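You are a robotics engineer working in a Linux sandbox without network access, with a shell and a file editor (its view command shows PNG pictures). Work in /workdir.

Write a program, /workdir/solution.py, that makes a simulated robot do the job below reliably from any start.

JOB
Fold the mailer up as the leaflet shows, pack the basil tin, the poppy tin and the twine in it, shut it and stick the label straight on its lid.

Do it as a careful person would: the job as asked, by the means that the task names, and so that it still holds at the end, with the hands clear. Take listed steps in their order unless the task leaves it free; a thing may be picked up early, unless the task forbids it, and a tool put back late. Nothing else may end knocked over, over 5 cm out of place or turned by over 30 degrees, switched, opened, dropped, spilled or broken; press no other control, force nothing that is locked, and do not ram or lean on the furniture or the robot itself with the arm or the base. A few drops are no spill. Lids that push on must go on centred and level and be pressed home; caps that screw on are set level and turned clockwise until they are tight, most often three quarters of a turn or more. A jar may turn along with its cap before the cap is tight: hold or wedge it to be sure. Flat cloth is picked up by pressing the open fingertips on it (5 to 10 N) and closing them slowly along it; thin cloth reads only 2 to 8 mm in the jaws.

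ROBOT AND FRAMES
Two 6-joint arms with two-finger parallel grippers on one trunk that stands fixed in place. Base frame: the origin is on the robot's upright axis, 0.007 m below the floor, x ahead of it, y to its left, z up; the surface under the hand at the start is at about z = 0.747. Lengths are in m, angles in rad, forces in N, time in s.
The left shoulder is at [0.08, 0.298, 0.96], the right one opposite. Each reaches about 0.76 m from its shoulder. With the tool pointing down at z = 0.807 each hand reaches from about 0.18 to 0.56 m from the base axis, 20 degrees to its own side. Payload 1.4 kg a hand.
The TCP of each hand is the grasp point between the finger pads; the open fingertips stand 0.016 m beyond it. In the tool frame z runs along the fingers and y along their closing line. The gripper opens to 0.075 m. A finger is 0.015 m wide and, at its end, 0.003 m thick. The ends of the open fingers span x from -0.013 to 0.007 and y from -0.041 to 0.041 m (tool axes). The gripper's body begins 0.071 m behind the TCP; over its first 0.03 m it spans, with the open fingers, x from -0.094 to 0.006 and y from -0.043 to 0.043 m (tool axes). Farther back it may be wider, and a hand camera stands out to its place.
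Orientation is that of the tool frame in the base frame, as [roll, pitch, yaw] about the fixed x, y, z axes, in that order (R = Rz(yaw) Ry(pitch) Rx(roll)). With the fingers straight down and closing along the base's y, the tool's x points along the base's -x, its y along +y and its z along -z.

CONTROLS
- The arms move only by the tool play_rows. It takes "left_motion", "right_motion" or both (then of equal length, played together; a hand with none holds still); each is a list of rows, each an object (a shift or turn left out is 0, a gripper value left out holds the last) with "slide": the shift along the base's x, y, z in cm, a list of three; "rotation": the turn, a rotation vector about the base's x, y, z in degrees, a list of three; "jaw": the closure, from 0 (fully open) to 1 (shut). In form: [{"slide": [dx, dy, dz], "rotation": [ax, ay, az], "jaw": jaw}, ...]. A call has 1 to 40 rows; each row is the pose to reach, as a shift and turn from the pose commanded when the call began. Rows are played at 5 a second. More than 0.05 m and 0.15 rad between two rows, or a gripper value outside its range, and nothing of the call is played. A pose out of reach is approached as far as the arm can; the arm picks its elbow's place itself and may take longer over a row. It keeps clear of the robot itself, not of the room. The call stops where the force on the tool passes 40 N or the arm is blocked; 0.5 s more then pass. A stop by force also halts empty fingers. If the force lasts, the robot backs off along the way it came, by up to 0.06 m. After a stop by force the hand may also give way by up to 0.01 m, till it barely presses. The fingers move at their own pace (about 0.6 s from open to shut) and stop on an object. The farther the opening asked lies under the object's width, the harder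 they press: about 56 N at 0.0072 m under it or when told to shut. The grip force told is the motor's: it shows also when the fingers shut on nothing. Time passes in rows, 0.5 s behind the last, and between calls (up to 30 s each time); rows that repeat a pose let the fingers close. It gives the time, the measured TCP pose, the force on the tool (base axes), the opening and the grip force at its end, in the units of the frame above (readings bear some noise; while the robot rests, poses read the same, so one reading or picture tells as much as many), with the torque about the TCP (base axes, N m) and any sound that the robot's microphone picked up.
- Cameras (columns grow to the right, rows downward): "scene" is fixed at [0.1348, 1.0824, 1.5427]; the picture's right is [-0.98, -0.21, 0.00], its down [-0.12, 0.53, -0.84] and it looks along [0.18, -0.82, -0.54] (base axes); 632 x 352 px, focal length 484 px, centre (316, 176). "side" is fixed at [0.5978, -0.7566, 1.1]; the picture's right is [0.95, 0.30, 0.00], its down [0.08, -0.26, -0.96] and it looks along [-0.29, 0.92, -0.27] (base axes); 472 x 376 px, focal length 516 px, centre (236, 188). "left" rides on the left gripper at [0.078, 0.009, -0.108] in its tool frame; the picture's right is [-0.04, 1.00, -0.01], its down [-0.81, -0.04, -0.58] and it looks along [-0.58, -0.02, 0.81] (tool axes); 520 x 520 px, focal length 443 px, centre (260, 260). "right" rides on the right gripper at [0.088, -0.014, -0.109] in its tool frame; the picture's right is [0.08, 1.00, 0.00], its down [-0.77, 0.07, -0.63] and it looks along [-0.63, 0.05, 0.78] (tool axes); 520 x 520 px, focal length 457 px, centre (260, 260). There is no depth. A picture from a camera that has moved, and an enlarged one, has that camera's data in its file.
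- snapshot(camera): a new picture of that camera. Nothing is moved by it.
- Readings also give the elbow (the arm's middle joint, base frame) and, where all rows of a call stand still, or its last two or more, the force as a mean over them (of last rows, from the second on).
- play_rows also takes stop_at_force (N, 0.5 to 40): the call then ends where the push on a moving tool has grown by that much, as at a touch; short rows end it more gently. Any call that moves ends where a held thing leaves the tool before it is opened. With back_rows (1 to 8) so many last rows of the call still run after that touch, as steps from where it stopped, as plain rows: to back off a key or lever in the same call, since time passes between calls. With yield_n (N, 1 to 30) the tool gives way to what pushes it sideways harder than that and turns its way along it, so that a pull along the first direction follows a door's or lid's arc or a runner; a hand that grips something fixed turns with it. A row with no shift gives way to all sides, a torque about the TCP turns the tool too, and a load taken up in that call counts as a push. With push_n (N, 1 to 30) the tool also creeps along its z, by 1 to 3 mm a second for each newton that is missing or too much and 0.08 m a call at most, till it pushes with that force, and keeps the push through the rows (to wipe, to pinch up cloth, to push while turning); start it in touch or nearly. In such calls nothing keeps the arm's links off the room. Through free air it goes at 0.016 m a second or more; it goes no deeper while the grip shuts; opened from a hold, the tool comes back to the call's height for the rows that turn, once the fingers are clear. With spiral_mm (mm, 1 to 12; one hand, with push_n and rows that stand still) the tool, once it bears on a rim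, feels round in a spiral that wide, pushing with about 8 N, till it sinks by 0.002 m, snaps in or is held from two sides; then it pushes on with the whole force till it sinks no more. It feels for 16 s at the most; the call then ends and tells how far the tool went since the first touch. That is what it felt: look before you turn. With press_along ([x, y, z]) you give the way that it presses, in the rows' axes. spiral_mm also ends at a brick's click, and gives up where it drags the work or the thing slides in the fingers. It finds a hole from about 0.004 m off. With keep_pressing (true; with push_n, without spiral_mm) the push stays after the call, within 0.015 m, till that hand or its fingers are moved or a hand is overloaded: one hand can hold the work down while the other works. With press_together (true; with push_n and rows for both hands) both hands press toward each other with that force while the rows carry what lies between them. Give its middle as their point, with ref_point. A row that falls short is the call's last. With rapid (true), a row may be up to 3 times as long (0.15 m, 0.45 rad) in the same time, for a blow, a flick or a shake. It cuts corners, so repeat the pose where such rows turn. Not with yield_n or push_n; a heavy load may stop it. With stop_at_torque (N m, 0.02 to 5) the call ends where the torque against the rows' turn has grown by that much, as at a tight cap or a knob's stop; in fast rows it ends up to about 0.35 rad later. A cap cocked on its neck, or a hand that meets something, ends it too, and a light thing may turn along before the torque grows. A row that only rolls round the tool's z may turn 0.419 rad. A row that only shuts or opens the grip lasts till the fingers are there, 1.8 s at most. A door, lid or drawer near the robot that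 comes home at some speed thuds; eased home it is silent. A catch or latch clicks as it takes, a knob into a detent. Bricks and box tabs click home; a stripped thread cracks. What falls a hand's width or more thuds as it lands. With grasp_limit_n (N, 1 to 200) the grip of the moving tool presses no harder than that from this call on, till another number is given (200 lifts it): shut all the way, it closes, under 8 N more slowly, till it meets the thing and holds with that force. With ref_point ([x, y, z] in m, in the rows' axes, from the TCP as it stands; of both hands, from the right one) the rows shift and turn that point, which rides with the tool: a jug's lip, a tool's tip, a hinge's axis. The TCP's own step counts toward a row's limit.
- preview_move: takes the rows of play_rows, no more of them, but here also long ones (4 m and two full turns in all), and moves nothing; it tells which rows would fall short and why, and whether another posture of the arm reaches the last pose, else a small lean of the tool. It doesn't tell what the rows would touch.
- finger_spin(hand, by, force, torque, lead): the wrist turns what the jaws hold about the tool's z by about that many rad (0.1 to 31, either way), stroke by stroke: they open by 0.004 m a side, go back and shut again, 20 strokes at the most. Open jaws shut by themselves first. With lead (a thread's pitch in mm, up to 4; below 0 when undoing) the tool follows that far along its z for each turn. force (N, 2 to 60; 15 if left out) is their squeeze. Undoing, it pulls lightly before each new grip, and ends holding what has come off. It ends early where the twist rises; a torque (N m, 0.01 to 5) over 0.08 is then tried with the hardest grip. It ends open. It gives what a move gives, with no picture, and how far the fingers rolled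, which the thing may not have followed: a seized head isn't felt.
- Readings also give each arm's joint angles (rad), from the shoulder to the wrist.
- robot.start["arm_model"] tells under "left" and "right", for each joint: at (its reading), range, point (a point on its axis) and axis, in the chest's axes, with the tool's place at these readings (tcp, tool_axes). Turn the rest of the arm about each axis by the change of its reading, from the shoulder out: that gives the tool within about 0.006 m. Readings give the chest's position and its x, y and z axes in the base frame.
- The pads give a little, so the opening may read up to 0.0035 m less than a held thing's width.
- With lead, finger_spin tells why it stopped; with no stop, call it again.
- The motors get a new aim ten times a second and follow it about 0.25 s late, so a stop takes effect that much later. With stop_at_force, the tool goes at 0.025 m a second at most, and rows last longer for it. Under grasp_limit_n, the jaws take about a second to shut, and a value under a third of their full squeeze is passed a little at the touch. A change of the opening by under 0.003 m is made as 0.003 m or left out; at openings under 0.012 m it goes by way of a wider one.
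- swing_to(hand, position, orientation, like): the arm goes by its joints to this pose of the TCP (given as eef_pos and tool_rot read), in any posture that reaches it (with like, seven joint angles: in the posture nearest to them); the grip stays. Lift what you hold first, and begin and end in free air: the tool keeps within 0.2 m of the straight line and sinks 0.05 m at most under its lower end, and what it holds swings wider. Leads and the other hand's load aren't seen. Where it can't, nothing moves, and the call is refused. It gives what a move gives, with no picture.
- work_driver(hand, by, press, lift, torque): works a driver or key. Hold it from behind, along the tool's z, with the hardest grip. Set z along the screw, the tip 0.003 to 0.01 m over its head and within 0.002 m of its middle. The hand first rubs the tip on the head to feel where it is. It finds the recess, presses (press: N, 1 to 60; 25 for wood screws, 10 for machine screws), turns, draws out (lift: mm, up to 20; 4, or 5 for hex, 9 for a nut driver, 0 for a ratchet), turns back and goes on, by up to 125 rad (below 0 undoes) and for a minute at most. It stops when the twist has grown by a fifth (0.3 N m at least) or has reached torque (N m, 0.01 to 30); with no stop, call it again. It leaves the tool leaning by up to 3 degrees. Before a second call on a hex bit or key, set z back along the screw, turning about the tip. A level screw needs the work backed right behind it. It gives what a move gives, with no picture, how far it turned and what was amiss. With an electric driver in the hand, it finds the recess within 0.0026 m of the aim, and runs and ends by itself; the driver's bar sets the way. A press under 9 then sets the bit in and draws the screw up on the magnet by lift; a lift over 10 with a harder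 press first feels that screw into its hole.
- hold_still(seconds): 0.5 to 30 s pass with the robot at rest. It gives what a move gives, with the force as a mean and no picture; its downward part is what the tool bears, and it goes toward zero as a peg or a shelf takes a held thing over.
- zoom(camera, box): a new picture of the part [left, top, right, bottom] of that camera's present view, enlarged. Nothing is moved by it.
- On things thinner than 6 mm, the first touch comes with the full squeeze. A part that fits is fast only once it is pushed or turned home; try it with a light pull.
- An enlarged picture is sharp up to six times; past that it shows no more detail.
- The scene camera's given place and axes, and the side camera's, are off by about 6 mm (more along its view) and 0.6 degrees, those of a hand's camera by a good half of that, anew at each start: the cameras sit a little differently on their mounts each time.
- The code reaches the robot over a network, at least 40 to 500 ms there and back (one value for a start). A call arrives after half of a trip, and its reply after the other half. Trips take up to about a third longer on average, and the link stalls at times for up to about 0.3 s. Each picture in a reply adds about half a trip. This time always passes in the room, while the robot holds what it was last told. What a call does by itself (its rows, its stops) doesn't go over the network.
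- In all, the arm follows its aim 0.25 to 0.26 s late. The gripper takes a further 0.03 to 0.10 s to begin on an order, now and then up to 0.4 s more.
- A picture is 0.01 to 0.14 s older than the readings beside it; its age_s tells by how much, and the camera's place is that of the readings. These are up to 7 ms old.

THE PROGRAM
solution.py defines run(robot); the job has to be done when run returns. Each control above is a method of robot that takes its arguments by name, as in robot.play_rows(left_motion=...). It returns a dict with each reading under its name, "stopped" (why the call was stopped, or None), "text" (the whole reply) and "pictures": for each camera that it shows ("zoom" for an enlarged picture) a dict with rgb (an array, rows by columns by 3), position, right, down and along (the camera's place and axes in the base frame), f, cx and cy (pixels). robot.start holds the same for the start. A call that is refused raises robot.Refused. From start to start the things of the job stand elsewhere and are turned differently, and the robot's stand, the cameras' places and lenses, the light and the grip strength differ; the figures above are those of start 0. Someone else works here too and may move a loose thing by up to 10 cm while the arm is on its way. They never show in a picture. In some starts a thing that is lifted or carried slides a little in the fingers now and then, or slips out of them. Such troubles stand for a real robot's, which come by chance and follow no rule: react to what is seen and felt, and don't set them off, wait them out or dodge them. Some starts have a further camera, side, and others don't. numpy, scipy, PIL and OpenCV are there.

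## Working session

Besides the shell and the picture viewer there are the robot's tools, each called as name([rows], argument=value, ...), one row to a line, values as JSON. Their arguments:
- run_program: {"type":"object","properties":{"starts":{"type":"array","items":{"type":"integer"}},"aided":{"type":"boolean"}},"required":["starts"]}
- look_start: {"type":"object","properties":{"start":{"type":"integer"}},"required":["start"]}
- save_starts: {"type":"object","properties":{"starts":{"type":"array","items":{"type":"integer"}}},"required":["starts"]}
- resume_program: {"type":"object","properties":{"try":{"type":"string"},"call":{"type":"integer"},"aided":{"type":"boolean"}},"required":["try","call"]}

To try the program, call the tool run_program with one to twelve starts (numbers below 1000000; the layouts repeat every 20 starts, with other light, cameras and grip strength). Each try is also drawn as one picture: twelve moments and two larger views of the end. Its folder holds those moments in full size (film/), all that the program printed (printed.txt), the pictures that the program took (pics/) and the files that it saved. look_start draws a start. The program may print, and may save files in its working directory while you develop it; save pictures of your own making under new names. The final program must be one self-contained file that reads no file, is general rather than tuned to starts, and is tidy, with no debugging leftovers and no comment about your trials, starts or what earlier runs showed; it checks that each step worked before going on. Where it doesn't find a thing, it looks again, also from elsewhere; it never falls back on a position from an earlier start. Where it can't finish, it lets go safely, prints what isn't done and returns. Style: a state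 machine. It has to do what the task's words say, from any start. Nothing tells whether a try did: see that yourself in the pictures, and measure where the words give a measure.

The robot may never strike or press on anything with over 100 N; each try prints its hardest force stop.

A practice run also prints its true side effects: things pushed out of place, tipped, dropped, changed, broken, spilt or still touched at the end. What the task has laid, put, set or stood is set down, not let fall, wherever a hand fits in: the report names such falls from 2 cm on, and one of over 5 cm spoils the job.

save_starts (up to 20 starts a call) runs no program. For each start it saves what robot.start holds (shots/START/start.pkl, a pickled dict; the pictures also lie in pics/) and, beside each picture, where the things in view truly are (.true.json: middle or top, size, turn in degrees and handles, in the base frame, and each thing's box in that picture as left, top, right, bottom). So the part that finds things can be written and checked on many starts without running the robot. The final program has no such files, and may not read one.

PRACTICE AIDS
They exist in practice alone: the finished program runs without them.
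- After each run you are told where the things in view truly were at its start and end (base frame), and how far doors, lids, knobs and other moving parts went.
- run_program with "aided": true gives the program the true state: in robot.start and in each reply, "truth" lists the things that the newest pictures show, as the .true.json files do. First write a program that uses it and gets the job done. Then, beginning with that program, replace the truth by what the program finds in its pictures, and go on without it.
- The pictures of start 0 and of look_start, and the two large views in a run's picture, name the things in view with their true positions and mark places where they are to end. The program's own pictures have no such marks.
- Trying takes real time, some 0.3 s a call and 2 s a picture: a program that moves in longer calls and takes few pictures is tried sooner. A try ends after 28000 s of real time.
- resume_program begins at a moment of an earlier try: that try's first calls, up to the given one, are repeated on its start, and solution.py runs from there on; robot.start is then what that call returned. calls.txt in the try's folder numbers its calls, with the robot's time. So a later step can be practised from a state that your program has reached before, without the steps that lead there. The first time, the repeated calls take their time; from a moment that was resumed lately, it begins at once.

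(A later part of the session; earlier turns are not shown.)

```bash
cd /workdir && cat src/g_fold.py
```

```text
# ----------------------------------------------------------------- folding

# Torque (N mm) at which each kind of crease yields.
CREASE = {"front": 215, "back": 215, "lid": 195, "flap": 185, "ear": 22, "outer": 110, "top": 105, "inner": 105, "wing": 95}
SIDEWAYS = lean(0, 35, Y)
HANDHOLDS = ("left inner", vec(0, 188, 0)), ("left outer", vec(0, 140, 0)), ("lid", vec(160, 60, 0))
EAR_IN = 68
WING_FORK = {"left": lean(0, 62, -Y), "right": lean(0, 55, Y)}


def sprung(degrees):
    """The angle to which a crease springs back."""
    return 0.58 * max(0, degrees - 12)


def at_angle(value, degrees):
    return value(degrees) if callable(value) else value


def ramp(angles, values):
    return lambda degrees: np.interp(degrees, angles, values)


def turning(*keys):
    """Attitude that goes through keys of (fold angle, lean ahead, lean inward, camera bearing)."""
    angles, *columns = zip(*keys)

    def attitude(degrees):
        ahead, inward, side = (np.interp(degrees, angles, column) for column in columns)
        return lean(ahead, inward, bearing(side))

    return attitude


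class Folding(Seeing):
    def seen_from(self, arm):
        """The folds as they are for this arm's site, in which its own side is the left one."""
        swap = {"left": arm.side, "right": self.other(arm).side}
        return {name: self.folds[" ".join(swap.get(word, word) for word in name.split())] for name in PANELS}

    def spot(self, arm, panel, point, **folds):
        return apply(panel_poses({**self.seen_from(arm), **folds})[panel], point)

    def work(self, arm, path, speed=30, **options):
        """Moves one hand while the other, if it holds the mailer down, pushes back as hard."""
        holder, paths, push = self.other(arm), {arm: path}, arm.push
        if holder.push[2] < -5:
            paths[holder] = []
            for waypoint in path:
                push = next((part for part in waypoint if np.ndim(part) == 1), push)
                paths[holder].append(vec(*(-0.7 * push[:2]), holder.push[2]))
        self.move(paths, speed, **options)

    def hold(self, arm, gap, press, *options):
        """Presses the mailer down, by the first pair of point and attitude that there is room for."""
        site, room = self.site(arm), self.gauge(arm, "card")
        point, attitude = max(options, key=lambda option: min(12, self.ease(arm, [site(*option, gap)], room)))
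        self.travel(arm, site(point + 20 * Z, attitude, gap))
        self.move({arm: [site(point + 3 * Z, attitude, gap), -press * Z]}, 50)

    def release(self, arm, lift=25):
        self.move({arm: [0 * Z, arm.goal @ pose(lift * Z / arm.goal[2, 2])]}, 100)

    def sweep(self, arm, crease, point, angles, attitude, gap=0, finger=None, along=0, panel=None, most=5, offset=0 * Z,
              overlap=0):
        """Carries a fingertip round a crease, pushing as hard as the crease needs, and harder where it falls short."""
        site, folds, name = self.site(arm, offset), self.seen_from(arm), crease.replace("left", arm.side)
        _, pivot, axis, _ = PANELS[crease]
        rest, extra = sprung(folds[crease]) if arm.push.any() else folds[crease], 0.0
        out = ''
        for first, last in zip(angles, angles[1:]):
            path, self.planned = [], []
            for degrees in np.linspace(first, last, 2 + int(abs(last - first) / 12))[1:]:
                poses = panel_poses({**folds, crease: degrees})
                tip = apply(poses[panel or crease], at_angle(point, degrees))
                turn = poses[crease][:3, :3] @ axis
                way = np.cross(turn, tip - apply(poses[crease], pivot))
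                load = np.interp(degrees, (rest, max(rest, 0) / 0.58 + 12), (0, 1))
                if crease in ("front", "back"):
                    load *= np.interp(degrees, (131, 140), (1, 1.5))
                push = CREASE[crease.split()[-1]] * load / np.linalg.norm(way) + extra * min(1, 3 * load)
                force = push * unit(way) + at_angle(along, degrees) * np.cross(turn, unit(way)) * (last > first)
                if overlap:
                    tip = tip - unit(way) * bulge(at_angle(attitude, degrees), unit(way), overlap)
                path.append(site(tip, at_angle(attitude, degrees), at_angle(gap, degrees), finger) + site.force(*force))
                self.planned.append({**self.folds, name: max(rest, degrees)})
            self.work(arm, path)
            self.folds[name], rest = max(rest, last), max(rest, sprung(last))
            way = site.force(*unit(way))[0]
            short = arm.short() @ way
            extra = np.clip(extra + short / (way @ arm.give() @ way), -1, most)
            out += ' %d:%.1f/%.0f' % (last, push, short)
            self.glance('%s %d' % (name, last))
        self.trace(name + out)

    def drag(self, goal):
        """Slides the mailer over the table under the open fingertips of both hands."""
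        places = {}
        for arm in self.right, self.left:
            room, still, options = self.gauge(arm, "card"), self.gauge(arm, "card", "arm"), []
            for (panel, point), attitude in product(HANDHOLDS, (SIDEWAYS, lean(0, 8, Y), lean(18, 8, Y), lean(5, 20, -X))):
                if abs(self.spot(arm, panel, point)[2]) < 12:
                    start, end = (Site(mailer, arm)(point, attitude, 60) for mailer in (self.mailer, goal))
                    options.append((min(15, self.ease(arm, [start], room), self.ease(arm, [end], still)), point, attitude))
            _, point, attitude = max(options, key=lambda option: option[0])
            places[arm] = Site(np.eye(4), arm)(point + 2 * Z, attitude)[0]
            self.travel(arm, (self.mailer @ pose(20 * Z) @ places[arm], 60))
        self.move({arm: [self.mailer @ place, -3.5 * Z] for arm, place in places.items()}, 40)
        pulls = {arm: 4 * unit(((goal - self.mailer) @ place)[:3, 3] + 1e-6) for arm, place in places.items()}
        self.planned = None
        self.mailer = goal
        self.move({arm: [(pose(pulls[arm]) @ goal @ place, pulls[arm] - 3.5 * Z), (goal @ place, -3.5 * Z)]
                   for arm, place in places.items()}, 40)
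        self.trace('dragged %s' % [arm.short().round() for arm in self.arms])
        self.move({arm: [0 * Z, goal @ pose(25 * Z) @ place] for arm, place in places.items()}, 100)

    def bring(self, station):
        for _ in range(4):
            if self.lies_at(station, 12):
                return
            self.drag(station)
            self.survey()

    def pry(self, arm, crease, edge, attitude, gap, push, angles):
        """Lifts a flat panel off the table by pushing the outer finger against its cut edge."""
        out = np.cross(Z, PANELS[crease][2])
        site = self.site(arm)
        self.travel(arm, site(edge + 6 * out + 20 * Z, attitude(0), gap, out))
        self.move({arm: [site(edge + 5 * out, attitude(0), gap, out), -2 * Z]}, 30)
        offset = -arm.short() * Z
        site = self.site(arm, offset)
        self.work(arm, [site(edge, attitude(0), gap, out) + site.force(*(-push * out - 2 * Z)), site.force(*(-push * out))])
        across = site.force(*out)[0]
        self.trace('pry z %.1f edge %.1f' % (offset[2], across @ arm.short()))
        self.sweep(arm, crease, edge, angles, attitude, gap, out, push, None, 1, offset - across * (across @ arm.short()))
        self.work(arm, [(0 * Z,), self.site(arm)(edge + 9 * out + 28 * Z, attitude(0), gap, out)], 60)

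    def lift_back(self, attempt):
        """Starts the back wall's fold: a finger slides under the lid by way of its left wing."""
        def fork(degrees):
            return lean(0, 66, rot(Y, -np.clip(degrees - 5, 0, 85)) @ -X)

        arm, holder, lower, gap = self.left, self.right, X - Z, ramp((0, 60), (70, 30))
        if self.folds["left wing"] < 9:
            self.hold(holder, OPEN, 14, ((130, 50, 0), lean(0, 30, Y)), ((105, 50, 0), lean(5, 28, Y)),
                      ((125, 72, 0), lean(10, 12, Y)), ((90, 50, 0), lean(8, 25, Y)))
            self.pry(arm, "left wing", vec(168, 139.3, 0), lambda a: lean(14, 12 - 0.5 * a, -X), 30,
                     (6, 7.5, 5)[attempt % 3], (0, 15, 28, 42))
            self.folds["left wing"] = 15
            self.release(holder)
            return
        self.hold(holder, 40, 20, ((-5, 25, 0), lean(0, 30, Y)))
        site = self.site(arm)
        self.travel(arm, site((155, 160, 30), fork(0), 70, lower))
        self.move({arm: [site((155, 160, 12), fork(0), 70, lower), site((155, 150, 0), fork(0), 70, lower), -1.5 * Z]}, 30)
        self.work(arm, [site((155, 72, 0), fork(0), 70, lower) + site.force(0, -3, -1.5)], 40)
        self.trace('under %s' % arm.short().round())
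        self.sweep(arm, "back", (155, 72, -11), (8, 25, 50, 78, 35), fork, gap, lower, most=2)
        self.work(arm, [site(swung("back", 35, (155, 165, -11)), fork(35), gap(35), lower) + (0 * Z,)], 100)
        self.release(holder)

    def raise_front(self, attempt):
        """Pushing the lifted lid down rocks the front up, so that a fingertip gets under its edge."""
        def point(degrees):
            slant, depth = np.radians(min(90, degrees + 23)), np.interp(degrees, (32, 67), (17, 12))
            return -108.7 + depth * np.sin(slant), 32, -3 - depth * np.cos(slant)

        self.bring(self.stations["left"])
        arm, holder, rest, attitude = self.right, self.left, self.folds["front"], lean(33, 10, Y)
        site, first = self.site(arm), max(32, rest - 5)
        start = swung("front", first, point(first))
        self.travel(arm, site(start + vec(-26, 0, 20), attitude))
        self.move({arm: [site(start - 24 * X, attitude)]})
        if rest < 32:
            rock = [self.site(holder)(swung("back", self.folds["back"] + turn, (170, 40, 5)), lean(25, 25, -X))
                    for turn in (10, 0, -9, -18)]
            self.travel(holder, rock[0])
            self.move({holder: rock})
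            self.glance('rocked')
        self.move({arm: [site(start, attitude)]}, 40)
        self.settle(arm, tolerance=2)
        self.glance('under')
        above, on = (self.site(holder)((18, 45, z), lean(8, 38, -X)) for z in (60, 3))
        self.travel(holder, above)
        self.move({holder: [on]})
        self.glance('on')
        self.move({holder: [vec(-3, 0, -23)], arm: [site.force(*rot(Y, first) @ (4, 0, 3 * (rest < 25)))]}, 40)
        self.glance('held')
        self.folds["front"] = max(20, rest / 0.58 + 12)
        angles = [first] + [a for a in (50, 75, 100, 125, 140, 152) if a > first + 10] + [70]
        self.sweep(arm, "front", point, angles, attitude, along=ramp((30, 65, 130, 160), (4.5, 1.5, 1.5, 0)))
        self.work(arm, [site((-85, 32, 70), attitude) + (0 * Z,)], 100)
        self.release(holder)

    def raise_back(self, attempt):
        arm, holder, hook, rest = self.left, self.right, lean(0, 62, -X), self.folds["back"]
        self.hold(holder, OPEN, 22, *(((0, 188, 0), lean(0, inward, Y)) for inward in (40, 28, 18)))
        site = self.site(arm)
        self.travel(arm, site(swung("back", rest - 8, (145, 170, -10)), hook))
        self.move({arm: [site(swung("back", rest - 8, (145, 76, -10)), hook)]}, 100)
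        angles = [rest - 6] + [a for a in (60, 90, 115, 132, 142, 143) if a > rest + 10] + [75]
        self.sweep(arm, "back", (145, 76, -8), angles, hook, along=ramp((30, 60, 130, 160), (0, 1, 1, 0)), most=3)
        self.work(arm, [site(swung("back", 72, (145, 170, -8)), hook) + (0 * Z,)], 80)
        self.release(holder)

    def fold_ears(self, arm):
        self.bring(self.stations[arm.side])
        holder, site, folds = self.other(arm), self.site(arm), self.seen_from(arm)
        self.hold(holder, 24, 16, ((-2, 48, 0), lean(0, 32, Y)))
        for ear, start, above, point, attitude in (
                ("left back ear", (80, 138, -30), (0, 50, 35), (76, 136, -1.5),
                 turning((-15, 35, 42, 10), (45, 42, 45, 25), (90, 35, 32, 70), (155, 30, 22, 80))),
                ("left front ear", (-80, 140, -20), (10, 35, 35), (-76, 139, -1.5),
                 turning((-15, 0, 40, 115), (60, 0, 42, 100), (155, 5, 32, 85)))):
            if folds[ear] < EAR_IN:
                first, start = folds[ear] - 10, self.spot(arm, ear, start)
                self.travel(arm, site(start + above, attitude(first - 5)))
                self.move({arm: [site(start, attitude(first - 5))]}, 100)
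                angles = [first] + [a for a in (60, 110, 150, 151) if a > first + 25] + [70]
                self.sweep(arm, ear, point, angles, attitude, overlap=20, most=2)
                self.work(arm, [site((np.sign(point[0]) * 20, 170, 60), attitude(80)) + (0 * Z,)], 120)
        self.release(holder)

    def right_front(self, attempt):
        arm, holder = self.left, self.right
        site, attitude = self.site(arm), lean(20, 42, Y)
        self.hold(holder, 24, 16, ((-2, 40, 0), lean(0, 32, Y)))
        self.travel(arm, site((-100, 90, 80), attitude))
        self.move({arm: [site(self.spot(arm, "front", (-98, 78, -18)), attitude)]}, 100)
        self.sweep(arm, "front", (-92, 78, -1.5), (self.folds["front"] - 10, 101, 102, 70), attitude, overlap=15, most=2)
        self.work(arm, [site((-95, 95, 90), attitude) + (0 * Z,)], 120)
        self.release(holder)

    def lid_grip(self, arm, degrees, lift=0):
        turn = rot(Y, 90 - degrees)
        return self.site(arm)(swung("back", degrees, (203, 48, 0)) + lift * Z, [turn @ way for way in lean(0, 32, Y)])

    def take_lid(self, arm):
        """Stands the lid upright and takes it by its top, so as to hold the mailer by it."""
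        site, attitude, holder = self.site(arm), lean(0, 32, Y), self.other(arm)
        if self.folds[holder.side + " outer"] < 10:
            self.hold(holder, OPEN, 14, ((0, 188, 0), SIDEWAYS), ((0, 188, 0), lean(0, 15, Y)))
        start = self.spot(arm, "flap", (245, 55, -20))
        self.travel(arm, site(start + 45 * Z, attitude, 50, X))
        self.move({arm: [site(start, attitude, 50, X)]}, 100)
        if self.folds["back"] < 85:
            self.sweep(arm, "back", (245, 55, -1.5), (self.folds["back"], 90), attitude, ramp((70, 90), (50, 16)), X,
                       panel="flap", most=1)
        self.work(arm, [(0 * Z,), site((54, 48, 149), attitude, arm.gap_aim)], 60)
        self.move({arm: [0.0] * 4 + [-4 * Z]}, grasp_limit_n=40)
        self.folds.update(back=90, lid=0)
        self.trace('lid gap %.1f' % arm.gap)
        if holder.push.any():
            self.release(holder)

    def slide(self, arm, station):
        """Takes the mailer to a station by its lid, and looks where it has got to."""
        if not self.lies_at(station, 8):
            self.move({arm: [0 * Z, station @ inv(self.mailer) @ arm.goal, -4 * Z]}, 50)
            self.mailer = station
        self.survey()

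    def lies_at(self, station, reach):
        distance, angle = apart(self.mailer, station)
        return distance < reach and np.degrees(angle) < reach / 3

    def leave_lid(self, arm):
        self.move({arm: [self.lid_grip(arm, 86), 0 * Z, 50.0, self.lid_grip(arm, 86, 90) + (50.0,)]}, 120)

    def roll_side(self, arm, leaning):
        site, holder = self.site(arm), self.other(arm)
        attitude = turning((10, 20, 48, 0), (60, 30, 42, 0), (90, 34, 30, 0))
        self.travel(arm, site((0, 250, 30), attitude(0)))
        self.move({arm: [site((0, 240, 4), attitude(0)), site((0, 192, 4), attitude(0))],
                   holder: [self.lid_grip(holder, 88, 72) + (0 * Z,), 0.0]}, 60)
        self.glance('lifted')
        self.move({arm: [site((0, 192, 22), attitude(0)) + site.force(0, 0, 1), 0.0, 0.0],
                   holder: [self.lid_grip(holder, 88), -6 * Z, self.lid_grip(holder, leaning)]}, 50)
        self.folds["back"] = leaning
        self.glance('lowered')
        self.sweep(arm, "left outer", (0, 192, -1.5), (14, 40, 65, 92), attitude, ramp((35, 85), (0, 54)), -Y, 0, "left inner", 2)
        self.folds[arm.side + " outer"] = 90
        point, attitude = (-4, 206, -1.5), turning((0, 34, 30, 0), (80, 34, 5, 0))
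        self.sweep(arm, "left top", point, (0, 60), attitude, 54, -Y, panel="left inner", most=2)
        self.move({holder: [self.lid_grip(holder, 89)]}, 40)
        self.folds["back"] = 89
        self.sweep(arm, "left top", point, (60, 90), attitude, 54, -Y, panel="left inner", most=2)
        self.sweep(arm, "left inner", point, (0, 30, 60), turning((0, 34, 5, 0), (40, 34, 0, 0)),
                   lambda a: 12 + 43 * np.cos(np.radians(a)), -Y, most=2)

    def click_side(self, arm):
        site, attitude, upright = self.site(arm), lean(34, 0, -X), lean(10, 15, Y)
        self.heard = ""
        self.move({arm: [site((0, 89, 9), attitude, 32) + (-5 * Z,), 0 * Z]}, 30, grasp_limit_n=200)
        self.glance('low')
        self.move({arm: [site((0, 100, 10), attitude, 9.7), 9.7, 9.7, site((0, 100, 5), attitude, 9.7) + (-6 * Z,)]}, 30)
        self.folds.update({arm.side + " top": 85, arm.side + " inner": 96})
        self.trace('pinched %.1f %s' % (arm.gap, arm.short().round()))
        self.work(arm, [(30.0,), (0 * Z,), site((-20, 100, 85), attitude, 30), site((-10, 110, 85), upright, 40)], 80)
        for y in (95, 91, 99):
            self.move({arm: [site((0, y, 68), upright, 40)]}, 80)
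            self.settle(arm)
            self.move({arm: [site((0, y, 60), upright, 40), -20 * Z, 40.0, 40.0, 0 * Z, site((0, y, 70), upright, 40)]}, 60)
            if self.heard.count("click") >= 2:
                break
        self.move({arm: [site((-10, 120, 90), upright, 40)]}, 120)

    def close_side(self, arm):
        holder = self.other(arm)
        self.take_lid(holder)
        self.slide(holder, self.stations[arm.side])
        self.roll_side(arm, 78 if self.folds[holder.side + " outer"] < 45 else 87)
        self.click_side(arm)
        self.survey()
        if arm is self.right:
            self.slide(holder, self.stations["left"])
        self.leave_lid(holder)

    def fold_wing(self, arm):
        site, attitude, rest = self.site(arm), WING_FORK[arm.side], self.folds[arm.side + " wing"]
        start = self.spot(arm, "left wing", (164, 127, -16))
        self.travel(arm, site(start + vec(0, 45, 20), attitude))
        self.move({arm: [site(start, attitude)]}, 100)
        self.sweep(arm, "left wing", (164, 126, -3), [rest - 10] + [a for a in (45, 90) if a > rest + 15] + [135], attitude,
                   lambda a: max(0, 38 * np.sin(np.radians(a)) + a / 11), -X, most=2)
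        self.work(arm, [site((50, 62, 110), attitude, 11) + (0 * Z,), (11.0,)])
        self.folds[arm.side + " wing"] = 165
        self.trace('pinched %.1f' % arm.gap)

    def leave_wing(self, arm):
        site, attitude = self.site(arm), WING_FORK[arm.side]
        self.folds[arm.side + " wing"] = 92
        self.move({arm: [site((40, 72, 110), attitude, 44) + (0 * Z,), site((38, 105, 112), attitude, 50)]}, 40)
        self.move({arm: [site((30, 170, 140), attitude, 50)]}, 120)

    def fold_flap(self, arm):
        site = self.site(arm)

        def attitude(degrees):
            return [rot(Y, np.interp(degrees, (0, 100), (-5, 22))) @ way for way in lean(0, 40, Y)]

        start = self.spot(arm, "flap", (252, 25, -16))
        self.move({arm: [site(start + 35 * Z, attitude(0)), site(start, attitude(0))]}, 100)
        self.sweep(arm, "flap", (251, 25, -3), (-15, 18, 32, 48, 65, 85, 105), attitude, ramp((0, 60, 105), (0, 45, 52)), -X,
                   along=ramp((40, 90), (-1, 1)), most=4, offset=site.force(-7, 0, 0)[0])

    def straddle(self, arm, lid, flap, wider=0):
        """Waypoint with one fingertip on the flap and the other on the lid."""
        turn = rot(Y, 22 - lid)
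        front = self.spot(arm, "flap", (248, 25, -3), lid=lid, flap=flap)
        gap = (self.spot(arm, "lid", (213, 25, -3), lid=lid) - front) @ rot(Y, -lid) @ X / np.cos(np.radians(22))
        attitude = [rot(Y, np.interp(lid, (0, 63, 70, 78), (22, -41, -43, -8))) @ way for way in lean(0, 40, Y)]
        return self.site(arm)(front + gap * turn @ X, attitude, gap + wider, X)

    def lower_lid(self, arm):
        site = self.site(arm)

        def step(lid, flap=118):
            along = np.interp(lid, (20, 62), (4.4, 2.5))
            across = (np.interp(lid, (0, 12), (0, CREASE["lid"])) - 25 - 17 * along) / 80
            return self.straddle(arm, lid, flap) + site.force(*rot(Y, -lid) @ (-across, 0, -along))

        self.move({arm: [step(4, 106), step(10, 112)]}, 30)
        for lid in (20, 40, 55, 70):
            self.folds.update(lid=lid, flap=118)
            self.move({arm: [step(lid - 7), step(lid)]}, 30)
            self.glance('lid %d %s' % (lid, arm.short().round()))
        for lid, press, wider in (73, 3.5, 0), (78, 4.5, 0), (86, 6, 20), (90, 12, 20):
            self.move({arm: [self.straddle(arm, lid, 118, wider) + (-press * Z,)] * 2}, 50)
            self.glance('lid %d %s' % (lid, arm.short().round()))
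        self.folds.update(lid=91, flap=89)
        self.release(arm, 40)

    def bend_right_wing(self, attempt):
        self.take_lid(self.left)
        self.slide(self.left, self.stations["left"])
        self.fold_wing(self.right)
        self.leave_wing(self.right)
        self.leave_lid(self.left)

    def shut_lid(self, attempt):
        left, right = self.arms
        self.take_lid(right)
        self.slide(right, self.stations["left"])
        self.fold_wing(left)
        self.move({left: [self.site(left)((51, 62, 110), WING_FORK["left"], 0), 0.0, 0.0, -6 * Z]}, grasp_limit_n=40)
        self.folds["left wing"] = 172
        self.move({right: [0 * Z, 30.0, self.lid_grip(right, 89, 85) + (30.0,)]}, 100)
        self.measure([self.look(right)])
        self.fold_flap(right)
        self.leave_wing(left)
        self.lower_lid(right)
```

```bash
cd /workdir && cat src/c_vision.py src/f_job.py
```

```text
# ------------------------------------------------------------------ vision

class Picture:
    def __init__(self, data, card_green=0.3):
        self.card_green = card_green
        self.rgb = np.asarray(data["rgb"], np.uint8)
        axes = Rotation.from_matrix(np.array([data["right"], data["down"], data["along"]]).T).as_matrix()
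        self.told = pose(1000 * np.asarray(data["position"]), axes)
        self.pose = self.told
        self.f, self.centre = data["f"], vec(data["cx"], data["cy"]) - 0.5
        self.size = vec(*self.rgb.shape[1::-1])

    def project(self, points, camera=None):
        local = apply(inv(self.pose if camera is None else camera), points)
        return self.centre + self.f * local[..., :2] / np.maximum(local[..., 2:], 5.0)

    def rays(self, pixels):
        flat = (np.asarray(pixels, float) - self.centre) / self.f
        return np.concatenate([flat, np.ones_like(flat[..., :1])], -1) @ self.pose[:3, :3].T

    def on_level(self, pixels, height):
        rays = self.rays(pixels)
        return self.pose[:3, 3] + rays * (height - self.pose[2, 3]) / np.minimum(rays[..., 2:], -1e-3)

    def holds(self, pixels, border=2):
        return np.all((pixels > border) & (pixels < self.size - 1 - border), axis=-1)

    def smooth(self, sigma):
        return cv2.GaussianBlur(self.rgb.astype(np.float32), (0, 0), sigma)


def sample(image, pixels):
    """Interpolated values of an image on a two-dimensional array of pixels."""
    pixels = np.clip(pixels, -1e4, 1e4).astype(np.float32)
    return cv2.remap(image, pixels[..., 0], pixels[..., 1], cv2.INTER_LINEAR, borderMode=cv2.BORDER_REPLICATE)


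def greenness(rgb):
    return np.log((rgb[..., 1] + 8) / (rgb[..., 0] + 8))


def card_mask(picture):
    green = greenness(picture.smooth(1.2)) > picture.card_green - 0.19
    return cv2.morphologyEx(green.astype(np.uint8), cv2.MORPH_OPEN, np.ones((3, 3), np.uint8))


def peak_offsets(scores, index):
    """Sub-sample place of the given peak in each row."""
    index = np.clip(index, 1, scores.shape[1] - 2)
    a, b, c = (scores[np.arange(len(index)), index + k] for k in (-1, 0, 1))
    return index + np.clip(0.5 * (a - c) / np.minimum(a - 2 * b + c, -1e-6), -1, 1)


def card_outline(picture):
    """Pixels where card borders on the lighter table, with the outward normals."""
    mask = card_mask(picture)
    contours = [c[:, 0].astype(float) for c in cv2.findContours(mask, cv2.RETR_EXTERNAL, cv2.CHAIN_APPROX_NONE)[0]
                if cv2.contourArea(c) > 150]
    if not contours:
        return np.zeros((0, 2)), np.zeros((0, 2))
    along = np.concatenate([np.roll(c, -4, 0) - np.roll(c, 4, 0) for c in contours])[::3]
    pixels = np.concatenate(contours)[::3]
    normals = unit(along[:, ::-1] * (-1, 1) + 1e-9)
    steps = np.arange(-4, 10.1, 0.5)
    red = sample(picture.smooth(0.7)[..., 0], pixels[:, None] + steps[:, None] * normals[:, None])
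    rise = np.gradient(red, axis=1)
    best = rise[:, :-5].argmax(1)
    found = pixels + normals * (steps[0] + 0.5 * peak_offsets(rise, best))[:, None]
    lighter = red[np.arange(len(best)), best + 5] > 1.3 * red[:, :3].mean(1) + 10
    keep = lighter & picture.holds(pixels, 5) & picture.holds(found, 4)
    return found[keep], normals[keep]


BLANK_RIM = cut_edges(1.0)


def match_blank(picture, outline, camera, reach):
    """Pairs outline pixels with points of the flat blank; the camera's pose is in the mailer frame."""
    pixels, normals = outline
    points, outward, _ = BLANK_RIM
    facing = np.sum((camera[:3, 3] - points) * outward, 1) > 0
    points = points + np.where(facing, -CARD / 2, CARD / 2)[:, None] * Z
    at = picture.project(points, camera)
    along = picture.project(points + np.cross(Z, outward), camera) - at
    across = unit(along[:, ::-1] * (-1, 1) + 1e-9)
    gap, index = cKDTree(np.c_[at, 1.5 * reach * across]).query(np.c_[pixels, 1.5 * reach * normals])
    keep = gap < reach
    return points[index[keep]], pixels[keep], across[index[keep]]


def gauss_newton(misfit, x, spread, rounds, soft=1.0):
    """Robust least squares with a prior of the given spread about zero. Gives the values and their covariance."""
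    x = np.array(x, float)
    for _ in range(rounds):
        r = misfit(x)
        J = np.array([(misfit(x + 1e-3 * step) - r) / 1e-3 for step in np.diag(spread)]).T
        weighted = J.T / (1 + (r / soft) ** 2)
        information = weighted @ J + np.eye(len(x))
        x -= spread * np.linalg.solve(information, weighted @ r + x / spread)
    return x, np.linalg.inv(information) * np.outer(spread, spread)


def sight_blank(picture, guess, shift=15.0, turn=0.06):
    """The camera's pose in the mailer frame and the matches that bear it out, from a picture of the flat blank."""
    outline = card_outline(picture)
    if len(outline[0]) < 30:
        return None
    x, spread = np.zeros(6), np.repeat([shift, turn], 3)
    for reach in (90, 70, 50, 35, 25, 15, 10, 6, 4):
        points, pixels, normals = match_blank(picture, outline, guess @ nudge(x), reach)
        if len(points) < 30:
            return None
        x, covariance = gauss_newton(
            lambda v: np.sum((picture.project(points, guess @ nudge(v)) - pixels) * normals, 1) / (reach / 4),
            x, spread, 2, 0.7)
    return guess @ nudge(x), covariance, (points, pixels, normals), len(points) / len(outline[0])


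def on_blank(points):
    return np.any([within(panel[3], points) for panel in PANELS.values()], axis=0)


def card_green_at(picture, mailer):
    """How green this camera shows the card, from where the flat blank is expected."""
    grid = np.stack(np.meshgrid(np.arange(-100, 260, 6.0), np.arange(-210, 210, 6.0), 0.0), -1).reshape(-1, 3)
    pixels = picture.project(apply(mailer, grid[on_blank(grid)]))
    pixels = pixels[picture.holds(pixels)]
    return np.percentile(sample(greenness(picture.smooth(1.5)), pixels[None]), 75) if len(pixels) else 0.3


def find_blank(picture, height):
    """Rough pose of the flat blank on the table, and how well it matches (0 to 1)."""
    cell = 5.0
    ys, xs = np.meshgrid(np.arange(-800, 800, cell), np.arange(-150, 1100, cell))
    pixels = picture.project(np.stack([xs, ys, np.full_like(xs, height)], -1))
    green = sample(greenness(picture.smooth(1.0)), pixels)
    v, u = np.meshgrid(*[np.arange(-290, 291, cell)] * 2)
    best = (-1.0, None)
    for yaw in range(-48, 49, 3):
        shape = on_blank(np.stack([u, v, 0 * u], -1) @ rot(Z, yaw))
        around = cv2.dilate(shape.astype(np.uint8), np.ones((11, 11), np.uint8)).astype(bool)
        kernel = (shape / shape.sum() - (around & ~shape) / (around & ~shape).sum()).astype(np.float32)
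        _, score, _, (column, row) = cv2.minMaxLoc(cv2.matchTemplate(green, kernel, cv2.TM_CCORR))
        if score > best[0]:
            best = (score, pose((xs[row, 0] + 290, ys[0, column] + 290, height), rot(Z, yaw)))
    return best[1], best[0]


def finger_edges(picture, mount, gap):
    """Points on the fingers' outer edges and ends (tip frame), the pixels where they show, and the normals there."""
    points, outward = [], []
    for s in (1, -1):
        for z in np.r_[-3:-26:-2, -31:-56:-3]:
            points.append((6.5, s * (gap / 2 + np.interp(-z, (0, 27.3, 69), (1.6, 6.45, 23.7))), z))
            outward.append((0, s, 0.18 if z > -27 else 0.41))
        points += [(6.5, s * (gap / 2 + 0.6), 0)] * 3
        outward += [(0, 0, 1)] * 3
    points, outward = np.array(points), np.array(outward)
    at = picture.project(points, mount)
    along = picture.project(points + np.cross(X, outward), mount) - at
    normals = unit(along[:, ::-1] * (-1, 1))
    green = picture.smooth(0.8)[..., 1]
    shifts = np.stack(np.meshgrid(*[np.arange(-28, 29.0)] * 2), -1).reshape(-1, 1, 2)
    for finger in np.split(np.arange(len(at)), 2 if gap > 10 else 1):
        rise = np.log(sample(green, at[finger] + shifts + 2 * normals[finger]) + 8) - np.log(
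            sample(green, at[finger] + shifts - 2 * normals[finger]) + 8)
        at[finger] += shifts[np.tanh(rise / 0.4).sum(1).argmax()]
    steps = np.arange(-4, 4.1, 0.5)
    rise = np.gradient(sample(green, at[:, None] + steps[:, None] * normals[:, None]), axis=1)
    found = at + normals * (steps[0] + 0.5 * peak_offsets(rise, rise.argmax(1)))[:, None]
    keep = (rise.max(1) > 2) & picture.holds(found, 6)
    return points[keep], found[keep], normals[keep]


# ---------------------------------------------------------- finding things

# Views of the blank: fingertip place, lean ahead and inward, camera bearing, gap.
CALIBRATION_VIEWS = [((30, 80, 170), 10, 0, 0, OPEN), ((40, 90, 130), 0, 0, 0, 0), ((30, 130, 80), 0, 45, 70, 0),
                     ((60, 130, 70), 10, 35, -40, OPEN), ((0, 120, 70), 0, 0, -60, 0), ((-40, 110, 60), 0, 0, 90, 0),
                     ((-40, 40, 70), 25, 20, 40, 0), ((130, 100, 80), 35, 10, 20, 0), ((150, 90, 90), 0, 15, 120, 0),
                     ((40, 110, 80), -25, 35, 120, 0)]
GOODS = "basil tin", "poppy tin", "twine"


class Seeing(Workplace):
    def withdraw(self):
        for arm in self.arms:
            self.travel(arm, self.rest(arm))

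    def find_mailer(self):
        self.move({arm: [self.rest(arm)] for arm in self.arms}, 200)
        self.mailer, score = find_blank(self.overview(), 742.0)
        picture = self.overview(apply(self.mailer, 1.15 * BLANK_RIM[0]))
        picture.card_green = self.card_green["scene"] = card_green_at(picture, self.mailer)
        camera, _, (points, pixels, normals), share = sight_blank(picture, inv(self.mailer) @ picture.pose, 30, 0.03)

        def level(v):
            return self.mailer @ pose(v[:3], rotvec(v[3] * Z))

        def misfit(v):
            return np.sum((picture.project(apply(level(v), points), picture.told @ nudge(v[4:])) - pixels) * normals, 1)

        spread = np.r_[50, 50, 15, 0.2, [4] * 3, [0.007] * 3]
        v, _ = gauss_newton(misfit, np.zeros(10), spread, 3, 100)
        v, _ = gauss_newton(misfit, v, spread, 3)
        self.mailer, self.scene_error = level(v), nudge(v[4:])
        self.trace(f'scene {score:.2f} {share:.2f} {len(points)}')

    def calibrate(self, arm, views):
        """Learns the errors of an arm's readings from pictures of the flat blank."""
        out = []
        for point, ahead, inward, side, gap in views:
            waypoint = self.site(arm)(point, lean(ahead, inward, bearing(side)), gap)
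            if self.ease(arm, [waypoint], self.gauge(arm)) < 8:
                out += ['-']
                continue
            self.travel(arm, waypoint)
            picture = self.look(arm)
            if not arm.sights:
                picture.card_green = self.card_green[arm.side] = card_green_at(picture, self.mailer)
            if len(arm.fingers) < 4:
                arm.fingers.append(finger_edges(picture, arm.mount @ nudge(arm.errors[arm.MOUNT]), arm.gap))
            sight = sight_blank(picture, inv(self.mailer) @ picture.pose)
            if sight and sight[3] > 0.5:
                points, pixels, normals = sight[2]
                arm.add_sight((apply(self.mailer, points), pixels, normals), self.mailer @ sight[0])
                arm.calibrate()
            out += ['%.1f' % apart(self.mailer @ sight[0] @ inv(arm.mount @ nudge(arm.errors[arm.MOUNT])), arm.tip)[0] if sight and sight[3] > 0.5 else 'x']
        self.trace(arm.side[0] + ' cal ' + ' '.join(out))

    def find_things(self, attempt):
        self.find_mailer()
        for arm, find in (self.right, self.find_feeder), (self.left, self.find_goods):
            self.calibrate(arm, CALIBRATION_VIEWS[:2])
            find()
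            self.calibrate(arm, CALIBRATION_VIEWS[2:8])
            self.travel(arm, self.rest(arm))

    def outlook(self, arm):
        return self.site(arm)((-45, 150, 185), lean(12, 8, Y), OPEN)

    def survey(self):
        """Measures the mailer's place and folds; hands that hold nothing go where they see it well."""
        for arm in sorted(self.arms, key=lambda arm: -self.ease(arm, [self.outlook(arm)], self.gauge(arm))):
            if not arm.push.any() and not arm.carrying:
                self.travel(arm, self.outlook(arm))
        self.measure([self.look(arm) for arm in self.arms])

    def find_feeder(self):
        for place in (170, -280, 74), (50, -380, 74), (280, -380, 74):
            self.spot_label(self.view(self.right, self.mailer[:3, 3] + place, 380))
            if self.feeder is not None:
                return
        raise Trouble("the label is not to be seen")

    def find_goods(self, names=GOODS):
        for place in (150, 290, 0), (-20, 300, 0), (300, 330, 0), (120, 440, 0):
            self.spot_goods(self.view(self.left, self.mailer[:3, 3] + place, 430))
            if all(name in self.goods for name in names):
                return
        raise Trouble("not to be seen: " + ", ".join(name for name in names if name not in self.goods))
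```

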